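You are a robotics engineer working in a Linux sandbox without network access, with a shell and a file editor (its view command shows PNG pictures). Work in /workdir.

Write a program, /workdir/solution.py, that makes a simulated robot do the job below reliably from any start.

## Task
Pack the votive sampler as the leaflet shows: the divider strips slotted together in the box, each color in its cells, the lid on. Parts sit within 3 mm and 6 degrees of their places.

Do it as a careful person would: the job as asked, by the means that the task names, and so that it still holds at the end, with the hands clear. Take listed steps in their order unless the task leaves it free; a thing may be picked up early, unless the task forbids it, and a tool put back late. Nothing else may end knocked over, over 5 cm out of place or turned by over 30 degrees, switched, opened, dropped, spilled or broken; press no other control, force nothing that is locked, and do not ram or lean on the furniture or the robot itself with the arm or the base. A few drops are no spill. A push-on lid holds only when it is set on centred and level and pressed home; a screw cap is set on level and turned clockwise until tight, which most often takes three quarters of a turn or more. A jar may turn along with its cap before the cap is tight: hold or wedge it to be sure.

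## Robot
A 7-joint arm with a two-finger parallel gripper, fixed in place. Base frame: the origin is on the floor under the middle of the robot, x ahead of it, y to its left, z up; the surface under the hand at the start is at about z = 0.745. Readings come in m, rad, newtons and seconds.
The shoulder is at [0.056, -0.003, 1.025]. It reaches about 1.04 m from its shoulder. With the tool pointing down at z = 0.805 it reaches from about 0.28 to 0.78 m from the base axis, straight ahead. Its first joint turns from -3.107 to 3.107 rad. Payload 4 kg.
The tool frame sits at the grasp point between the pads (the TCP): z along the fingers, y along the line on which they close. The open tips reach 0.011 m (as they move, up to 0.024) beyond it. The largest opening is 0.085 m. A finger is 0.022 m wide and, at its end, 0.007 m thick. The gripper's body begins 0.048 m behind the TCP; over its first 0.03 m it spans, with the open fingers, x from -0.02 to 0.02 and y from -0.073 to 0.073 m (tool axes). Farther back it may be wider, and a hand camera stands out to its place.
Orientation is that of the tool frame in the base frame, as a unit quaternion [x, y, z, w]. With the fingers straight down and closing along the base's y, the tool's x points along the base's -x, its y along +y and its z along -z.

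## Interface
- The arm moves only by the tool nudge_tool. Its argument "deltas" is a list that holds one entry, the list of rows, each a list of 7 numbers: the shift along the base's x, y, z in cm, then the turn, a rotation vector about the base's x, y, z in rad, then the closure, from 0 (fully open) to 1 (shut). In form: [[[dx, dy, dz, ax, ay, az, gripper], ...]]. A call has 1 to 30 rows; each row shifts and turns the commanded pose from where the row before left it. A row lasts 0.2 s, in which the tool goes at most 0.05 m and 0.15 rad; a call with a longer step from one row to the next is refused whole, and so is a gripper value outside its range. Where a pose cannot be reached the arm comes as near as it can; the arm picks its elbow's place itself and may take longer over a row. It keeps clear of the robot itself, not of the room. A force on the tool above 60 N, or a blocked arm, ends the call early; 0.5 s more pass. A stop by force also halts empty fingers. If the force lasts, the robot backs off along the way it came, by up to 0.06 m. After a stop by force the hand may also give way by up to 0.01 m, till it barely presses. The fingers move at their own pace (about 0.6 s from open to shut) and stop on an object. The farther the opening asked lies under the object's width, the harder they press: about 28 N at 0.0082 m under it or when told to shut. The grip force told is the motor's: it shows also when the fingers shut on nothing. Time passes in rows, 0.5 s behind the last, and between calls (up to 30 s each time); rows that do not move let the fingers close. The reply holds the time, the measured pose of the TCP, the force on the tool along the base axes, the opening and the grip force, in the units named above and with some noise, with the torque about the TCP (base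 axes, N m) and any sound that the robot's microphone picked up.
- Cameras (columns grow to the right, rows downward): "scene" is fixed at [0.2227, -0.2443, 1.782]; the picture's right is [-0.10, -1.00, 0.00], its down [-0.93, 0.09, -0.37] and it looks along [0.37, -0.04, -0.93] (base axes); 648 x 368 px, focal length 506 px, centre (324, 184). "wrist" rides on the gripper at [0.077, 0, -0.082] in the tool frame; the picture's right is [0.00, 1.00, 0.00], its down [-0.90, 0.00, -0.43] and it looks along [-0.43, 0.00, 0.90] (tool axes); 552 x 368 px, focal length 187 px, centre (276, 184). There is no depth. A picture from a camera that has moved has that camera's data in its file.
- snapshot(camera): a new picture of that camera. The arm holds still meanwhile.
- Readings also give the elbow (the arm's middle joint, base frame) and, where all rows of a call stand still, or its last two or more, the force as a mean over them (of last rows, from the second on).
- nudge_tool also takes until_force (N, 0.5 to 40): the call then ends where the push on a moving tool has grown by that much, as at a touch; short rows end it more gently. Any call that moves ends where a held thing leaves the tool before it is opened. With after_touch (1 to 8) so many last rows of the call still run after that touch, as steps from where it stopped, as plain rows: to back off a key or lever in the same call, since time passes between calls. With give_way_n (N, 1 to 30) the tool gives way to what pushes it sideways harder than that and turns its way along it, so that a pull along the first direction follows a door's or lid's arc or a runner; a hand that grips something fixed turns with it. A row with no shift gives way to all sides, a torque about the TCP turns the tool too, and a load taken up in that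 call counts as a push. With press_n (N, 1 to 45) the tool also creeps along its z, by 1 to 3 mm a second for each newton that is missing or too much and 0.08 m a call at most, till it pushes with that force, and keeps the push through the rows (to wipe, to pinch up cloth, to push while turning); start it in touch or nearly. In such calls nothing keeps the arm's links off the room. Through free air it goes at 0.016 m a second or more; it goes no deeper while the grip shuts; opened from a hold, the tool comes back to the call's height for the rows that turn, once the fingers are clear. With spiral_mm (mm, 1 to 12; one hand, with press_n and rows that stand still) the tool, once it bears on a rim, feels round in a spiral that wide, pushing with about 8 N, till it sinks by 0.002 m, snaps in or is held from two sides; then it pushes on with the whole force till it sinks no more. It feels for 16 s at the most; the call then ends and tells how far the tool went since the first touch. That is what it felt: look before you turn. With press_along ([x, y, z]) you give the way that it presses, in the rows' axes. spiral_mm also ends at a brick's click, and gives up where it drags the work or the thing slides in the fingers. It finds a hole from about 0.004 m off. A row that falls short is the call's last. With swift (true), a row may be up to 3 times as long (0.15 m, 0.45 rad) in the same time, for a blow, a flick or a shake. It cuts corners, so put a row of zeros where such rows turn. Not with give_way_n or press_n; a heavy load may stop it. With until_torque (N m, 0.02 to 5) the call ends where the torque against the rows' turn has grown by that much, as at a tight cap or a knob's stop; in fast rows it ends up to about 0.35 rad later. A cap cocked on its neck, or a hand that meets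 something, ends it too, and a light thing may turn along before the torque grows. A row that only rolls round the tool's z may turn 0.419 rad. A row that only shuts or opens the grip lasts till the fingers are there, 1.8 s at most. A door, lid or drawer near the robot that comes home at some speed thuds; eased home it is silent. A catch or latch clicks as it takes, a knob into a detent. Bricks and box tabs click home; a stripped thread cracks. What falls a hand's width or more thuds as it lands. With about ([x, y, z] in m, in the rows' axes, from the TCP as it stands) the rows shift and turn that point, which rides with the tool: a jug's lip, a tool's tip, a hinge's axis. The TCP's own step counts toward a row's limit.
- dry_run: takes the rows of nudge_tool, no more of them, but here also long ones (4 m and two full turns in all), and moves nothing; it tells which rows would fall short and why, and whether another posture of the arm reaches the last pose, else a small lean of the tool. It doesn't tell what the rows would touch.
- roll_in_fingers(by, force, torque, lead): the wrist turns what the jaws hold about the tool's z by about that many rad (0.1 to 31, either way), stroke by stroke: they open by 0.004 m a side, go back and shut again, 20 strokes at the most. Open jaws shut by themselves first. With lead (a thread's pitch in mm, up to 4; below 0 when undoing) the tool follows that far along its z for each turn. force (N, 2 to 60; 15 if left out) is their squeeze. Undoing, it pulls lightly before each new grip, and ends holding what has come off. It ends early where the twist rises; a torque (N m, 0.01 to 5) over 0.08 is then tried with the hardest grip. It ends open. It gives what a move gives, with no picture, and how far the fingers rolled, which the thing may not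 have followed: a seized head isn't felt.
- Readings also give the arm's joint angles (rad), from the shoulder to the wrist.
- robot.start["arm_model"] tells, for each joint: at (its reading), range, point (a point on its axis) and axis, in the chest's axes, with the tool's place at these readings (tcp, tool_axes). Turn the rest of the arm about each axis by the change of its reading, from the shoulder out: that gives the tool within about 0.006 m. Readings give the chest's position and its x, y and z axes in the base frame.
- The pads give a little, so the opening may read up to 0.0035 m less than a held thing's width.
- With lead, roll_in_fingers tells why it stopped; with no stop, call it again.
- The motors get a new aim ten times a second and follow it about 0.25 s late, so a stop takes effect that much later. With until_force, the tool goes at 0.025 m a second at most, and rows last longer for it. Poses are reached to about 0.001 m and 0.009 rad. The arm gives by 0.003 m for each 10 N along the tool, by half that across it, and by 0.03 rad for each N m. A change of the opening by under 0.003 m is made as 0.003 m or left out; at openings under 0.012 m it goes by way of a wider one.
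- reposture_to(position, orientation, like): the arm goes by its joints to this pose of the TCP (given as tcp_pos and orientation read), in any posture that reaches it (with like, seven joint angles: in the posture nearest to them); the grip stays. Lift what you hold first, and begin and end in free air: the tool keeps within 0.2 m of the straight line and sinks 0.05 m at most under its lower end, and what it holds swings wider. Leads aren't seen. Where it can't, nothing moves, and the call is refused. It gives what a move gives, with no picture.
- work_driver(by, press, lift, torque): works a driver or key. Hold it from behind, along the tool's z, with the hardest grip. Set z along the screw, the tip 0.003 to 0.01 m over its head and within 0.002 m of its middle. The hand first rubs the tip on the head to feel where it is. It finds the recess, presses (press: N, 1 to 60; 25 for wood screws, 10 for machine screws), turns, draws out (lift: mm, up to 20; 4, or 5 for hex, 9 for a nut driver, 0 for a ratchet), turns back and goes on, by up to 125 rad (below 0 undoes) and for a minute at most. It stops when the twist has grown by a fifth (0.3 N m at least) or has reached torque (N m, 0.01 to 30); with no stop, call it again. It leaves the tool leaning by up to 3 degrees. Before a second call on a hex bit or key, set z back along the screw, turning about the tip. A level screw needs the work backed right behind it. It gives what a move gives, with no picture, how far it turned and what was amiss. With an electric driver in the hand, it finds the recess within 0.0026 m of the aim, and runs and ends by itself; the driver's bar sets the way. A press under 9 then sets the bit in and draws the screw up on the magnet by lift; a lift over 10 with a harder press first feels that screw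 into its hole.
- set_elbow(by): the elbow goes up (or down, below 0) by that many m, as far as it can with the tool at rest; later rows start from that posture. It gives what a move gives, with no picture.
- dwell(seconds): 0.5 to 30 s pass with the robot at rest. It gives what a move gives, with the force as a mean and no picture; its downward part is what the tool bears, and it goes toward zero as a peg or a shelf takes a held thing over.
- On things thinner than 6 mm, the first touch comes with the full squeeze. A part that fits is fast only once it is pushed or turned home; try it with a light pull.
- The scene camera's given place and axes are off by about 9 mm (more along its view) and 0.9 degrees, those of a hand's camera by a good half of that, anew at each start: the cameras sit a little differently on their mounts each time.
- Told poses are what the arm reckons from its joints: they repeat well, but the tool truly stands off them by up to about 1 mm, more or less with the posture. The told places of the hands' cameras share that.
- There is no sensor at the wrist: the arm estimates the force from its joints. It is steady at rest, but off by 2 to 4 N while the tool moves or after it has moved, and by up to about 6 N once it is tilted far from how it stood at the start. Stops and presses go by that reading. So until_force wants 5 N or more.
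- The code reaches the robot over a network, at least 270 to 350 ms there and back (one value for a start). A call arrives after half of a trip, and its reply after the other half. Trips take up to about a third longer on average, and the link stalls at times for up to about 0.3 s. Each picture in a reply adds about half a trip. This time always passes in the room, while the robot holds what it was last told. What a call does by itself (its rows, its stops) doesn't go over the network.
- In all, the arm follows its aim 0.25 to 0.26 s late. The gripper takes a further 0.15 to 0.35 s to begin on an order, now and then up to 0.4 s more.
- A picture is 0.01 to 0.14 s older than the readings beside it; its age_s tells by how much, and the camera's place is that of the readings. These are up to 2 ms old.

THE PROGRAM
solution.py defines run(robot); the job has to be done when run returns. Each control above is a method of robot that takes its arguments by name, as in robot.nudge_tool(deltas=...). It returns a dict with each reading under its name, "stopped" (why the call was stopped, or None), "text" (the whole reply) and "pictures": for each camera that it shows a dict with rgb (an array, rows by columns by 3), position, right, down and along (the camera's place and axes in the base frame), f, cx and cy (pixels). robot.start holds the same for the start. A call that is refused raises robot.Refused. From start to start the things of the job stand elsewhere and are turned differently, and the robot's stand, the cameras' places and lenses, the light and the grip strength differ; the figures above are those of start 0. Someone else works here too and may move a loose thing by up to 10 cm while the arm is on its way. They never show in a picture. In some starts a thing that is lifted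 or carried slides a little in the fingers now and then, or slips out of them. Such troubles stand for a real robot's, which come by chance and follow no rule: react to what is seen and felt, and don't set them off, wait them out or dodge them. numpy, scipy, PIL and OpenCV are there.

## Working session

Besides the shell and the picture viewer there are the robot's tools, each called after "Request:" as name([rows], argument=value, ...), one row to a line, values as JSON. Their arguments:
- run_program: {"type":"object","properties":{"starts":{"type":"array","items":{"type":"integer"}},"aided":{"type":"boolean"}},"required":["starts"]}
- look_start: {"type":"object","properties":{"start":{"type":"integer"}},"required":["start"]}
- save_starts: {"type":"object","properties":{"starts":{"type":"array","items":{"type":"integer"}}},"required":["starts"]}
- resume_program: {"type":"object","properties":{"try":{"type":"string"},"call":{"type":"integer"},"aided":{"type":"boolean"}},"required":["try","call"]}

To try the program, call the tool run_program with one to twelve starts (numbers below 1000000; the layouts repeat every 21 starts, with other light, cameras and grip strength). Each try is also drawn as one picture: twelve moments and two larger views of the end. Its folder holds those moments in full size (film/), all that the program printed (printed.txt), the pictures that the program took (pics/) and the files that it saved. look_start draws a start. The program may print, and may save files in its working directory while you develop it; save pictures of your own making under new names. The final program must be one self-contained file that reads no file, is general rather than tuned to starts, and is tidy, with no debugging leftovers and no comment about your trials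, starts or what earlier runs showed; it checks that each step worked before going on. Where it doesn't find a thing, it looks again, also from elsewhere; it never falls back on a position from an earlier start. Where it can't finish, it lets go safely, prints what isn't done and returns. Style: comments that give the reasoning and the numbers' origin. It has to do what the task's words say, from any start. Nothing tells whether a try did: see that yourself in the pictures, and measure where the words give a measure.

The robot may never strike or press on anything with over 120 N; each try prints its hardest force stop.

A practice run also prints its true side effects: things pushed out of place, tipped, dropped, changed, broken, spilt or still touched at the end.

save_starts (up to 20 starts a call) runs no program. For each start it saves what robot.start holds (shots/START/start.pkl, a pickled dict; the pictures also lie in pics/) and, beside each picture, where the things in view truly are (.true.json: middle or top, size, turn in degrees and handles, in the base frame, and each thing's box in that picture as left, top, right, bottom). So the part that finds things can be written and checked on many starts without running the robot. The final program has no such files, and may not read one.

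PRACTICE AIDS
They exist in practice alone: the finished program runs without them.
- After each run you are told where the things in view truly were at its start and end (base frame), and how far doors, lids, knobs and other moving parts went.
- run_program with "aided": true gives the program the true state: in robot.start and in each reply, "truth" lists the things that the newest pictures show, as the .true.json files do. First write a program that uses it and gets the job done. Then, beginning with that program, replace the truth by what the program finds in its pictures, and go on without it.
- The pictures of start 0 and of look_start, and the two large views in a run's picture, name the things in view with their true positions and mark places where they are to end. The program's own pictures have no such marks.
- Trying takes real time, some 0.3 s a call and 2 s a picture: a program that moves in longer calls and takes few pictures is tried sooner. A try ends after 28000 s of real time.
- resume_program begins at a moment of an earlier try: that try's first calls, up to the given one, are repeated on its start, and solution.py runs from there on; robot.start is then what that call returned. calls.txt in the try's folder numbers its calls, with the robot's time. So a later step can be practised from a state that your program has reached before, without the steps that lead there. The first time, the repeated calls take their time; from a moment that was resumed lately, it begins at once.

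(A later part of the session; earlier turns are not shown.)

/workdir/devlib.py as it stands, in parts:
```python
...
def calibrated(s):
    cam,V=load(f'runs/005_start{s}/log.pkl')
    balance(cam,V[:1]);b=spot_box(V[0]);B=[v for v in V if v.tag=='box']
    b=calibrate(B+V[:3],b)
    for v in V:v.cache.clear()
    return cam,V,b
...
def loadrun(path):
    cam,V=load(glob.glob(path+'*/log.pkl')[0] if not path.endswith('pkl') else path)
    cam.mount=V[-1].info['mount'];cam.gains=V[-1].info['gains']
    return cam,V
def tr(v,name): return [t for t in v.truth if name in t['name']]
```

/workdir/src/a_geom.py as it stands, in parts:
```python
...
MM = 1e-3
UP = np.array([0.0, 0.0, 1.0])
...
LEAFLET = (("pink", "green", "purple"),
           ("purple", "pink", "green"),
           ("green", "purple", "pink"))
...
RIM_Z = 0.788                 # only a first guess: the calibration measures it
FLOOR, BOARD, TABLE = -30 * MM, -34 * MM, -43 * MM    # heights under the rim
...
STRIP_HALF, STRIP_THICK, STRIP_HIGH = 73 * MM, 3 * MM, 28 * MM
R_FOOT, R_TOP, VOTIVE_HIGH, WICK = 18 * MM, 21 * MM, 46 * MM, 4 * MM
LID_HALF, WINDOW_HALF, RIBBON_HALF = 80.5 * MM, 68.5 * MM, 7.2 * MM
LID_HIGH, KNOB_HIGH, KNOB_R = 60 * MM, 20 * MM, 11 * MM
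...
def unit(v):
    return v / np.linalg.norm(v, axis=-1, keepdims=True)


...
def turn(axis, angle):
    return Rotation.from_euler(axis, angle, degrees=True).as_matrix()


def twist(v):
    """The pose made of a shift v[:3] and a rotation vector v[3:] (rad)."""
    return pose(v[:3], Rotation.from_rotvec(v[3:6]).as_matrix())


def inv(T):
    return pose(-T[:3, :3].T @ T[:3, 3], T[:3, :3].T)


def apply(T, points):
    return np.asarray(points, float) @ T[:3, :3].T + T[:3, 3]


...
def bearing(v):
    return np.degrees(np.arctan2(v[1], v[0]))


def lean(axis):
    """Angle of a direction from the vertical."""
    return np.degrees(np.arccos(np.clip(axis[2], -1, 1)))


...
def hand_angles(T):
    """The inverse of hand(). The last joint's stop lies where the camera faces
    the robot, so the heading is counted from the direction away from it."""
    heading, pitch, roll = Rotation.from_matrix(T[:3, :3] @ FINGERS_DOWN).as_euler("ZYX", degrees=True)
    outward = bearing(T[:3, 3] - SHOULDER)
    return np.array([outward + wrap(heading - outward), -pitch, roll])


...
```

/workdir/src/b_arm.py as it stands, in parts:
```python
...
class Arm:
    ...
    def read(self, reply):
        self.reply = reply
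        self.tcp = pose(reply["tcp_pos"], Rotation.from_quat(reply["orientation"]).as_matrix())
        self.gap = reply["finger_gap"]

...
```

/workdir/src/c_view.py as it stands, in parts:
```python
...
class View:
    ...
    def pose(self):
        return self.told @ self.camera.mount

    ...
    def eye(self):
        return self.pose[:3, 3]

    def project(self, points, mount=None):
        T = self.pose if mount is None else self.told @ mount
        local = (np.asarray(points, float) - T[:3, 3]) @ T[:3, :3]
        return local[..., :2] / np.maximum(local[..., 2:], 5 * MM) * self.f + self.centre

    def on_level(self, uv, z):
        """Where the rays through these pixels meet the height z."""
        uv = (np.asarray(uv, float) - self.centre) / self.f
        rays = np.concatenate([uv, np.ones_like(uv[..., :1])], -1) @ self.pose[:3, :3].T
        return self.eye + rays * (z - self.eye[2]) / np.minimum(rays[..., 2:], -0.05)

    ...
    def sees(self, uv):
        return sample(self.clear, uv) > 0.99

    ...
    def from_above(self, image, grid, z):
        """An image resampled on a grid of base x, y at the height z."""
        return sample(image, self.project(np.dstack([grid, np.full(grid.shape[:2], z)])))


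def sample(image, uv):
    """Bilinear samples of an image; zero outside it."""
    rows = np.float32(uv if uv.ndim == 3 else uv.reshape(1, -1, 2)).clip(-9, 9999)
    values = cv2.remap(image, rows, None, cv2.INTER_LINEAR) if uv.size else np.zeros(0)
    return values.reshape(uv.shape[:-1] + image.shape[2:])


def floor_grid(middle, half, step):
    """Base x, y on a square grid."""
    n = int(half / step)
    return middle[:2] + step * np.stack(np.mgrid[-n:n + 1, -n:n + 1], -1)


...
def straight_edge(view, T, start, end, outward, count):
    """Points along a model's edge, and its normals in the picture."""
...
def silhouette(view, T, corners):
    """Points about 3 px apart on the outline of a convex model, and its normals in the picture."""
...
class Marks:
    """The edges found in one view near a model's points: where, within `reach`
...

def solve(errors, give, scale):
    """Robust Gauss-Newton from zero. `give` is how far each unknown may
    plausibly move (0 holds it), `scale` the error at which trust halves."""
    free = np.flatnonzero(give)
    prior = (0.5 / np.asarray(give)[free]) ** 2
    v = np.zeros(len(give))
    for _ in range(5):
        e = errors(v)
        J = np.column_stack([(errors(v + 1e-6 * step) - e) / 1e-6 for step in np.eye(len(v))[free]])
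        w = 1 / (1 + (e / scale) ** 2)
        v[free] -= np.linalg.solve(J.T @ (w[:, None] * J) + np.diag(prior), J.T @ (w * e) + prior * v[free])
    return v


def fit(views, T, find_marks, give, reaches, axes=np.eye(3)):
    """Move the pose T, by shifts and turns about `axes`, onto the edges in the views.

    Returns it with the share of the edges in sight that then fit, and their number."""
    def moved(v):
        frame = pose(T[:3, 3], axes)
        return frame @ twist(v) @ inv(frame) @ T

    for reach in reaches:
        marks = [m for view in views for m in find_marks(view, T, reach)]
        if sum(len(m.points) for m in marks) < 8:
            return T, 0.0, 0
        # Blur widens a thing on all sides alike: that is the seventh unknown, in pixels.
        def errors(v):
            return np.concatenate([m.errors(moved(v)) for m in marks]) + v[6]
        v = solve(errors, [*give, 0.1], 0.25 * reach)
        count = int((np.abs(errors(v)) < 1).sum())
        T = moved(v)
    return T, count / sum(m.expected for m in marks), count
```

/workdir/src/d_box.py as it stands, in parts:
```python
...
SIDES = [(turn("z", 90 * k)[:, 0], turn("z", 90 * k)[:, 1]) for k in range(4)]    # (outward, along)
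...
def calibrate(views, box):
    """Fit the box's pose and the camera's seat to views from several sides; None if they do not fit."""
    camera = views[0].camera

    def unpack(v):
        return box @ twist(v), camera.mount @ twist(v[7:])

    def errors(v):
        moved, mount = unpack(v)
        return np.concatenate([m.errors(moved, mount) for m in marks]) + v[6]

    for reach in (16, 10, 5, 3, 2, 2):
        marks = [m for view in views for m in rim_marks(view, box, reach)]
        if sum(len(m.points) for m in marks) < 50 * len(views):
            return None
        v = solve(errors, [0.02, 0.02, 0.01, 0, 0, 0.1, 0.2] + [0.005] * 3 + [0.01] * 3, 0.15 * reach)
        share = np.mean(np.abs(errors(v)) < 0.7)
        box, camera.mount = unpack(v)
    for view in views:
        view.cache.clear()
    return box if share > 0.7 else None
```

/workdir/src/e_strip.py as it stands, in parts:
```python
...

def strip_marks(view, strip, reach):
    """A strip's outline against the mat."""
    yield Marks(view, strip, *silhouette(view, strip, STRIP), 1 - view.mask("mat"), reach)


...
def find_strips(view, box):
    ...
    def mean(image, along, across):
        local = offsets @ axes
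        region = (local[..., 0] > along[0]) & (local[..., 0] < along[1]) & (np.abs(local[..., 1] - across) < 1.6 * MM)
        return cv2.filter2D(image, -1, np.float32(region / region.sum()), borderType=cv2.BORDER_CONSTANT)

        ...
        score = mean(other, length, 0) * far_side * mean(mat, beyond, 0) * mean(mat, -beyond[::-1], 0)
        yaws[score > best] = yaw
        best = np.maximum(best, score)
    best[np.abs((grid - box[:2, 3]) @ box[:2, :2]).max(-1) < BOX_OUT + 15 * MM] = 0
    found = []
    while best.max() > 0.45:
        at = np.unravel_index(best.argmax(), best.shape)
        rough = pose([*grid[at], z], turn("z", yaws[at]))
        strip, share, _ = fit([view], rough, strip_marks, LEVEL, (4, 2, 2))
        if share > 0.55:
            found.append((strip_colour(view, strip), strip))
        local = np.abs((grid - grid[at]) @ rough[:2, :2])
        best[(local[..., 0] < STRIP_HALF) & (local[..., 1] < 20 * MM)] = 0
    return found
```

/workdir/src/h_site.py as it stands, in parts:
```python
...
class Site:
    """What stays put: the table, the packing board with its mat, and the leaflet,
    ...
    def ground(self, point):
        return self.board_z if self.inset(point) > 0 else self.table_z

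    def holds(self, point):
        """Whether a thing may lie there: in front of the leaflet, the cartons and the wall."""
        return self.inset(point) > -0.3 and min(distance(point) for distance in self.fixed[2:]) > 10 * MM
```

View /workdir/pics/a.png

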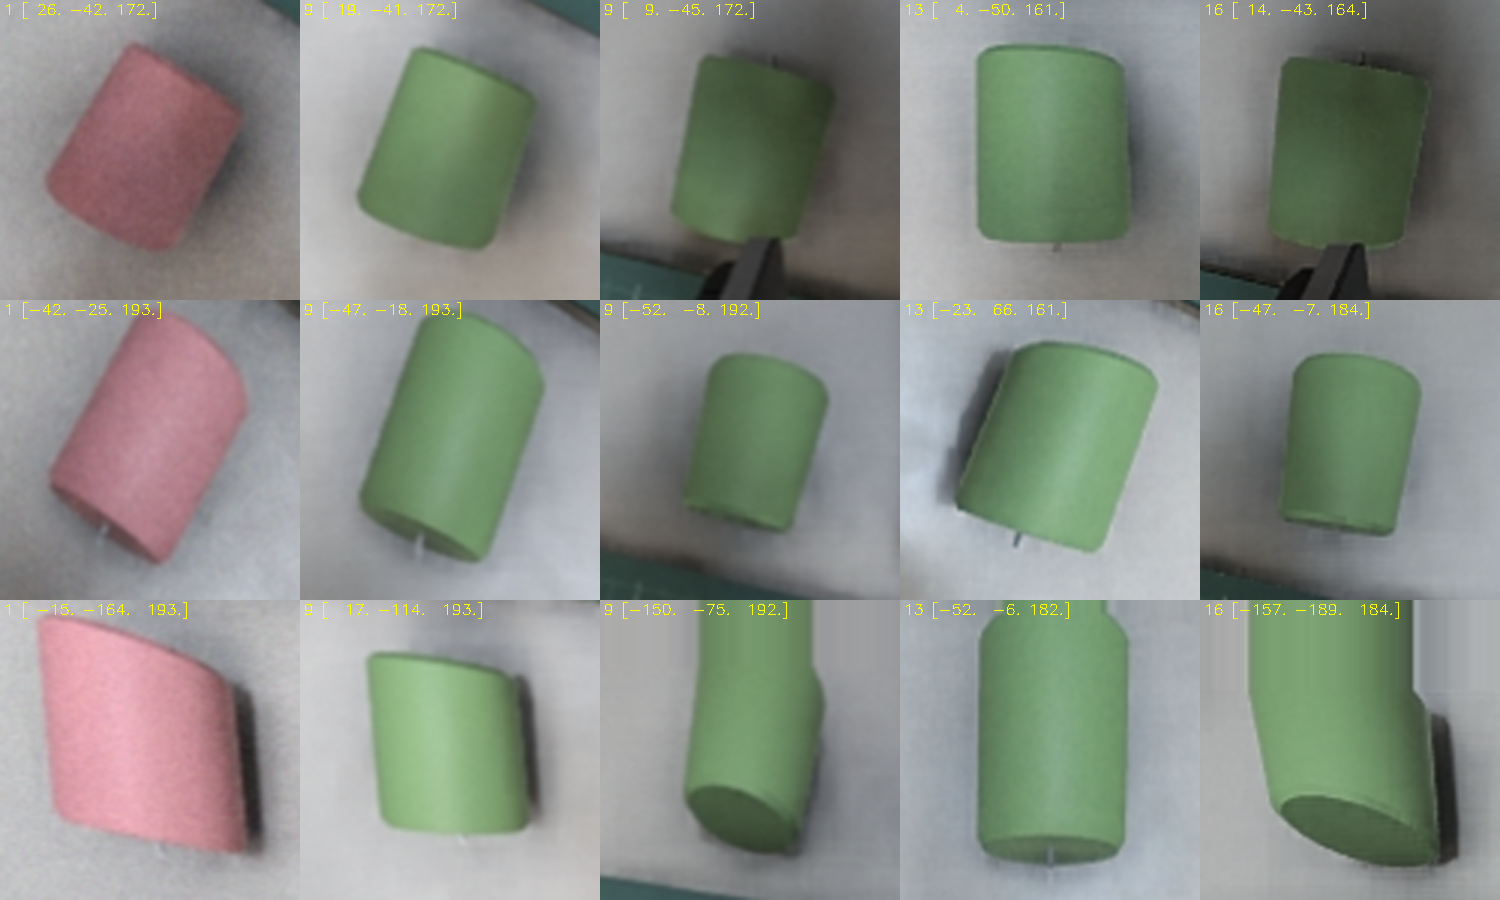

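```bash
cd /workdir && python - <<'E'
s=open('src/a_geom.py').read()
s=s.replace("R_FOOT, R_TOP, VOTIVE_HIGH, WICK = 18 * MM, 21 * MM, 46 * MM, 4 * MM","R_FOOT, R_TOP, VOTIVE_HIGH, WICK = 19.9 * MM, 21 * MM, 47.3 * MM, 8 * MM")
open('src/a_geom.py','w').write(s)
s=open('src/c_view.py').read()
s=s.replace('''def solve(errors, give, scale):
    """Robust Gauss-Newton from zero. `give` is how far each unknown may
    plausibly move (0 holds it), `scale` the error at which trust halves."""''','''def solve(errors, v, give, scale):
    """Robust Gauss-Newton from `v`. `give` is how far from zero each unknown may
    plausibly lie (0 holds it), `scale` the error at which trust halves."""''').replace('''    v = np.zeros(len(give))
    for _ in range(5):''','''    v = np.array(v, float)
    for _ in range(5):''')
i=s.index('    def moved(v):')
s=s[:i]+'''    frame = pose(T[:3, 3], axes)
    local = inv(frame) @ T

    def errors(v):
        # Blur widens a thing on all sides alike: that is the seventh unknown, in pixels.
        moved = frame @ twist(v) @ local
        return np.concatenate([m.errors(moved) for m in marks]) + v[6]

    v = np.zeros(7)
    for reach in reaches:
        marks = [m for view in views for m in find_marks(view, T, reach)]
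        if sum(len(m.points) for m in marks) < 8:
            return T, 0.0
        v = solve(errors, v, [*give, 0.1], 0.25 * reach)
        T = frame @ twist(v) @ local
    return T, np.sum(np.abs(errors(v)) < 1.2) / sum(m.expected for m in marks)

'''
s=s.replace("Returns it with the share of the edges in sight that then fit, and their number.","Returns it with the share of the edges in sight that then fit.")
open('src/c_view.py','w').write(s)
s=open('src/d_box.py').read()
s=s.replace("v = solve(errors, [0.02,","v = solve(errors, np.zeros(13), [0.02,")
open('src/d_box.py','w').write(s)
s=open('src/e_strip.py').read()
s=s.replace("strip, share, _ = fit","strip, share = fit")
s+='''
def strip_end(view, strip, side, reach):
    """How far along its x the strip's end on `side` (+1 or -1) lies off the
    model's, seen from within the strip's plane; None if there is no such end."""
    step = 0.25 * MM
    along = STRIP_END + np.arange(-reach - 3 * MM, reach + 3 * MM, step)
    across = np.arange(-22, 23) * step
    points = np.stack(np.meshgrid(side * along, across, [0.0], indexing="ij"), -1)[:, :, 0]
    image = cv2.blur(sample(view.rgb, view.project(apply(strip, points))), (5, 5))
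    # The colour must change on the strip's line, and a ridge must end there; an edge
    # of the background runs across the flanks as well. The fingers' play is 1.5 mm.
    line, flanks = image[:, 16:29], (image[:, 3:16], image[:, 29:42])
    ridge = np.minimum(*(np.linalg.norm(line - flank, axis=2) for flank in flanks))
    change = np.linalg.norm(line[16:] - line[:-16], axis=2)
    score = np.minimum(change, ridge[:-16] - ridge[16:])
    row, column = np.unravel_index(score.argmax(), score.shape)
    if score[row, column] < 12:
        return None
    slope = np.linalg.norm(line[10:-6, column] - line[6:-10, column], axis=1) * (np.abs(np.arange(len(score)) - row) <= 7)
    weight = np.clip(slope - 0.7 * slope.max(), 0, None)
    return side * (weight @ along[8:-8] / weight.sum() - STRIP_END)

'''
s=s.replace('''

def strip_marks''','''STRIP_END = 72 * MM           # the corners are bevelled: the upper edge is shorter


def strip_marks''',1)
open('src/e_strip.py','w').write(s)
E
cat > src/f_votive.py <<'E'

# ----------------------------------------------------------------- votives

# A votive's frame lies in the middle of its wax, with z toward the wick. Its foot has a 2 mm bevel.
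HALF_HIGH = VOTIVE_HIGH / 2
RING = np.array([turn("z", angle)[:, 0] for angle in range(0, 360, 10)])
VOTIVE = np.vstack([R_FOOT * RING + (2 * MM - HALF_HIGH) * UP, R_TOP * RING + HALF_HIGH * UP])
R_MIDDLE = (R_FOOT + R_TOP) / 2


class Votive:
    def __init__(self, colour, T, hidden_below=0.0):
        self.colour, self.pose = colour, T
        self.hidden_below = hidden_below        # in a cell, only what stands over the rim shows

    @property
    def middle(self):
        return self.pose[:3, 3]

    @property
    def lying(self):
        return lean(self.pose[:3, 2]) > 45

    def marks(self, view, T, reach):
        points, normal = silhouette(view, T, VOTIVE)
        shows = apply(T, points)[:, 2] > self.hidden_below
        yield Marks(view, T, points[shows], normal[shows], view.mask(self.colour), reach)

    def outline(self, view):
        """Its picture, as a mask."""
        image = np.zeros(view.raw.shape[:2], np.uint8)
        corners = view.project(apply(self.pose, VOTIVE)).clip(-999, 1999)
        return cv2.fillConvexPoly(image, cv2.convexHull(corners.round().astype(np.int32)), 1)

    def is_gone(self, view):
        """Whether the view shows its place without it."""
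        inside = self.outline(view)
        visible = (inside * view.clear).sum()
        return (view.sees(view.project(self.middle)) and visible > 0.6 * inside.sum()
                and (inside * view.mask(self.colour)).sum() < 0.25 * visible)

    def shows_wick(self, view):
        """Whether the end that faces the camera has the wick: a pale streak on plain wax."""
        end = np.sign(apply(inv(self.pose), view.eye)[2]) * HALF_HIGH * UP
        face = np.array([end + r * RING for r in np.arange(0, 11 * MM, MM / 2)])
        rgb = sample(view.rgb, view.project(apply(self.pose, face)))
        wax = np.median(rgb, axis=(0, 1))
        return np.linalg.norm(rgb - wax, axis=2).max() / (np.linalg.norm(wax) + 60)


def fit_votive(views, colour, middle, rests):
    """The votive that explains the views best, and how well. `middle` is a point on the
    first view's ray to it; `rests` lists how it may rest there: (height, lying, hidden below)."""
    view, best = views[0], (None, -1.0)
    size = view.f * R_MIDDLE / np.linalg.norm(middle - view.eye)        # its radius in pixels
    # One view cannot tell a lean from a shift, nor the height well.
    rise, tip = (10 * MM, 0.2) if len(views) > 1 else (0, 0)
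    for z, lying, hidden_below in rests:
        start = view.on_level(view.project(middle), z + (R_MIDDLE if lying else HALF_HIGH))
        for R in [turn("ZY", [yaw, 90]) for yaw in range(0, 360, 45)] if lying else [np.eye(3)]:
            votive = Votive(colour, pose(start, R), hidden_below)
            give = (20 * MM, 20 * MM, rise, tip, tip, 0.5 * lying)
            votive.pose, share = fit(views, votive.pose, votive.marks, give, (0.6 * size, 0.3 * size + 1, 3, 2))
            # Standing is the likelier, where both would fit.
            share -= 0.05 * votive.lying
            if share > best[1]:
                best = (votive, share)
        if best[1] > 0.88:
            break
    return best


def find_votives(view, rests_at, known=()):
    """The votives in a view besides the known ones: blobs of their colours and width."""
    found = []
    for colour in LEAFLET[0]:
        mask = cv2.medianBlur(np.uint8(view.mask(colour)), 3)
        for votive in known:
            mask[cv2.dilate(votive.outline(view), np.ones((5, 5), np.uint8)) * (votive.colour == colour) > 0] = 0
        for _ in range(8):
            depth = cv2.distanceTransform(mask, cv2.DIST_L2, 5)
            if depth.max() < 4:
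                break
            # The middle of the ridge that runs through the deepest pixel.
            _, ridges = cv2.connectedComponents(np.uint8(depth > 0.8 * depth.max()))
            uv = np.argwhere(ridges == ridges.flat[depth.argmax()]).mean(0)[::-1]
            middle = view.on_level(uv, RIM_Z + BOARD + HALF_HIGH)
            radius = depth.max() / view.f * apply(inv(view.pose), middle)[2]
            cv2.circle(mask, uv.round().astype(int), int(1.3 * depth.max()) + 1, 0, -1)
            if radius > 0.5 * R_MIDDLE and np.linalg.norm(middle - view.eye) < 0.55:
                votive, share = fit_votive([view], colour, middle, rests_at(middle))
                if share > 0.5 and all(np.linalg.norm(votive.middle - v.middle) > 1.5 * R_FOOT for v in (*known, *found)):
                    found.append(votive)
                    mask[cv2.dilate(votive.outline(view), np.ones((3, 3), np.uint8)) > 0] = 0
    return found

E
cat > src/g_lid.py <<'E'

# --------------------------------------------------------------------- lid

# The lid's frame lies in the middle of its top, under the knob.
LID = np.array([(x, y, z) for x in (-LID_HALF, LID_HALF) for y in (-LID_HALF, LID_HALF) for z in (0, -LID_HIGH)])
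LOOSE = (20 * MM, 20 * MM, 10 * MM, 0.1, 0.1, 0.2)      # the freedom of a thing that may lean


def lid_marks(view, lid, reach):
    """The lid's outline and the edges of its ribbon cross."""
    yield Marks(view, lid, *silhouette(view, lid, LID), view.mask("lid", "ribbon"), reach)
    for out, along in SIDES:
        for side in (along, -along):
            edge = straight_edge(view, lid, RIBBON_HALF * side + 25 * MM * out, RIBBON_HALF * side + 76 * MM * out, side, 12)
            yield Marks(view, lid, *edge, view.mask("ribbon"), reach)


def find_lid(view, site):
    """The lid's pose, from its ribbon cross; None if the view does not show it."""
    step, z = 3 * MM, site.board_z + LID_HIGH
    grid = floor_grid(view.eye, 0.39, step)
    ribbon = view.from_above(view.mask("ribbon"), grid, z)
    offsets = floor_grid(np.zeros(2), 0.09, step)
    best = (0.0, None)
    for yaw in range(-45, 45, 5):
        local = np.sort(np.abs(offsets @ turn("z", yaw)[:2, :2]), -1)
        arms = (local[..., 1] > 20 * MM) & (local[..., 1] < LID_HALF)
        cross, between = arms & (local[..., 0] < RIBBON_HALF), arms & (local[..., 0] > 2 * RIBBON_HALF)
        score = cv2.filter2D(ribbon, -1, cross / cross.sum() - between / between.sum(), borderType=cv2.BORDER_CONSTANT)
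        at = np.unravel_index(score.argmax(), score.shape)
        if score[at] > best[0]:
            best = (score[at], pose([*grid[at], z], turn("z", yaw)))
    if best[0] < 0.3 or not site.holds(best[1][:3, 3]):
        return None
    lid, share = fit([view], best[1], lid_marks, LOOSE, (10, 6, 3, 2, 2))
    return lid if share > 0.6 else None

E
cat > t13.py <<'E'
from devlib import *
cam,V=loadrun('runs/006_start0')
for ids in (range(10,16),range(18,24),range(26,32),range(34,40)):
  v=V[ids[0]];held=inv(v.tcp)@pose([.614,v.tcp[1,3],.7815],turn('z',hand_angles(v.tcp)[0]))
  print([[None if (e:=strip_end(V[i],V[i].tcp@held,sd,r)) is None else round(float(e)*1e3,1) for sd,r in((1,.008),(-1,.022))] for i in ids])
for s in (1,5,9,13,16,7):
    cam,V,b=calibrated(s)
    site=Site(V[:3],b)
    off=b[:3,3]-np.r_[tr(V[0],'sampler box')[0]['centre'][:2],.788]
    t=[t for v in V for t in tr(v,'lid')][0];print(s,t['yaw']%90,t['tilt'],end=': ')
    for i,v in enumerate(V):
        if i<2 or v.tag=='lid':
            L=find_lid(v,site)
            print(None if L is None else '%s y%.1f t%.1f s%.2f'%(((apply(L,[0,0,-.02])-t['centre']-off)*1e3).round(1),bearing(L[:3,0])%90,lean(L[:3,2]),fit([v],L,lid_marks,LOOSE,(2,))[1]),end=' | ')
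    print()
    allt={tuple(t['centre']):t for v in V for t in tr(v,'votive')}
    rests=lambda p:[(site.ground(p),l,0) for l in(False,True)] if site.holds(p) else []
    E=[];bad=[];W=[]
    for i,v in enumerate(V):
        F=find_votives(v,rests)
        TT=list(allt.values())
        for f in F:
            t=min(TT,key=lambda t:np.linalg.norm(t['centre']-f.middle));e=(f.middle-t['centre']-off)*1e3
            if np.hypot(*e[:2])>6 or f.colour not in t['name'] or f.lying!=(t['tilt']>45):bad.append((i,f.colour[:2],int(np.hypot(*e[:2])),int(f.lying),t['tilt'],int(np.linalg.norm(v.eye-f.middle)*1e3)))
            else:
                E.append(e);d=v.eye-f.middle
                if np.linalg.norm(d)<.27 and abs(unit(d)@f.pose[:3,2])>.5 and v.sees(v.project(f.middle)):W.append((int(f.lying),round(float(f.shows_wick(v)),2)))
        for t in TT:
            uv=v.project(np.array(t['centre']))
            if v.sees(uv) and 20<uv[0]<532 and 20<uv[1]<300 and all(np.linalg.norm(f.middle-t['centre'])>.02 for f in F):bad.append((i,'miss',t['name'][:3]))
    print('  ',len(E),np.mean(E,0).round(1),np.std(E,0).round(1),bad,'wick',min(w[1] for w in W if not w[0]),np.median([w[1] for w in W if not w[0]]),[w for w in W if w[0]])
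E
python t13.py | cut -c1-520
```

```text
[[0.6, 1.7], [0.7, 1.9], [1.2, -21.3], [1.0, 7.4], [2.2, 6.9], [1.3, -21.3]]
[[0.5, 1.6], [0.5, 2.5], [0.8, 2.1], [1.1, 2.8], [1.7, 2.8], [2.0, 3.3]]
[[0.6, 1.8], [0.7, 1.7], [0.6, -13.7], [0.7, 1.5], [0.7, 1.1], [-0.6, 1.8]]
[[0.5, 1.4], [-1.4, 18.4], [-1.6, 18.9], [-0.3, 10.8], [-2.4, None], [-2.5, None]]
1 37.0 0: None | [ 0.7 -0.4 -0.6] y37.2 t0.4 s0.83 | [ 0.3 -0.1  0.9] y37.2 t1.0 s0.88 | [ 0.2 -0.1  1.4] y37.2 t0.6 s0.71 | 
   88 [ 0.2  0.1 -1.2] [0.5 0.5 0.5] [(1, 'pu', 9, 0, 0, 534), (3, 'pu', 18, 0, 0, 278), (6, 'pi', 7, 1, 88, 414), (7, 'pu', 7, 1, 0, 314), (8, 'miss', 'pur'), (20, 'pi', 7, 1, 0, 243), (23, 'miss', 'pur'), (25, 'gr', 15, 1, 0, 306)] wick 0.0 0.215 []
5 65.0 5: [ 0.3 -1.1  0.2] y65.3 t5.8 s0.81 | [ 0.7 -2.  -3.3] y64.9 t4.5 s0.94 | [ 0.8 -0.1  0.5] y65.0 t5.6 s0.79 | [ 0.3 -0.5  0.6] y64.8 t5.5 s0.73 | 
   80 [-0.2  0.  -1.6] [0.8 0.5 1.1] [(0, 'gr', 10, 0, 0, 551), (0, 'gr', 4, 1, 15, 430), (2, 'gr', 6, 0, 0, 389), (3, 'gr', 11, 1, 15, 286), (6, 'pi', 9, 1, 0, 218), (6, 'miss', 'gre'), (7, 'pu', 19, 1, 0, 333), (14, 'pi', 10, 1, 0, 275), (17, 'gr', 11, 0, 0, 263), (21, 'miss', 'gre'), (22, 'pi', 12, 1, 0, 280)] wick 0.0 0.25 []
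9 85.0 0: None | [ 0.2 -1.8 -3.2] y85.2 t1.2 s0.90 | [ 0.1 -0.1  0.4] y85.4 t0.3 s0.83 | [ 0.1 -0.   1.1] y85.4 t0.5 s0.73 | 
   88 [-0.   0.1 -1.1] [0.6 0.7 0.6] [(7, 'pu', 11, 1, 0, 318), (14, 'pi', 15, 1, 0, 296), (24, 'pu', 16, 1, 0, 319)] wick 0.0 0.23 [(1, 0.1)]
13 45.0 4: None | [-0.2 -0.4  0.6] y45.2 t4.6 s0.96 | [-0.  -0.4  1. ] y45.3 t4.7 s0.94 | [ 0.6 -1.5 -2.7] y45.2 t3.5 s0.78 | 
   90 [ 0.4 -0.  -1.2] [0.7 0.6 0.6] [(8, 'gr', 11, 1, 0, 230), (16, 'pi', 15, 1, 0, 288)] wick 0.0 0.325 [(1, 0.11), (1, 0.12)]
16 19.0 0: None | [0.5 0.4 1.1] y19.5 t0.5 s0.95 | [ 0.1 -0.2  0.6] y19.5 t0.3 s0.88 | [ 0.5 -0.4  0.7] y19.5 t0.1 s0.79 | 
   84 [-0.3 -0.1 -1.2] [0.6 0.5 0.5] [] wick 0.0 0.325 []
7 14.0 0: None | [-0.   0.1  0.5] y13.8 t0.8 s0.84 | [-0.  -0.1  0.4] y13.6 t0.6 s0.85 | [0.2 0.  0.8] y13.6 t0.3 s0.82 | 
   101 [-0.   0.2 -1.4] [0.4 0.8 0. ] [(24, 'pi', 14, 1, 0, 303)] wick 0.0 0.23 []
```

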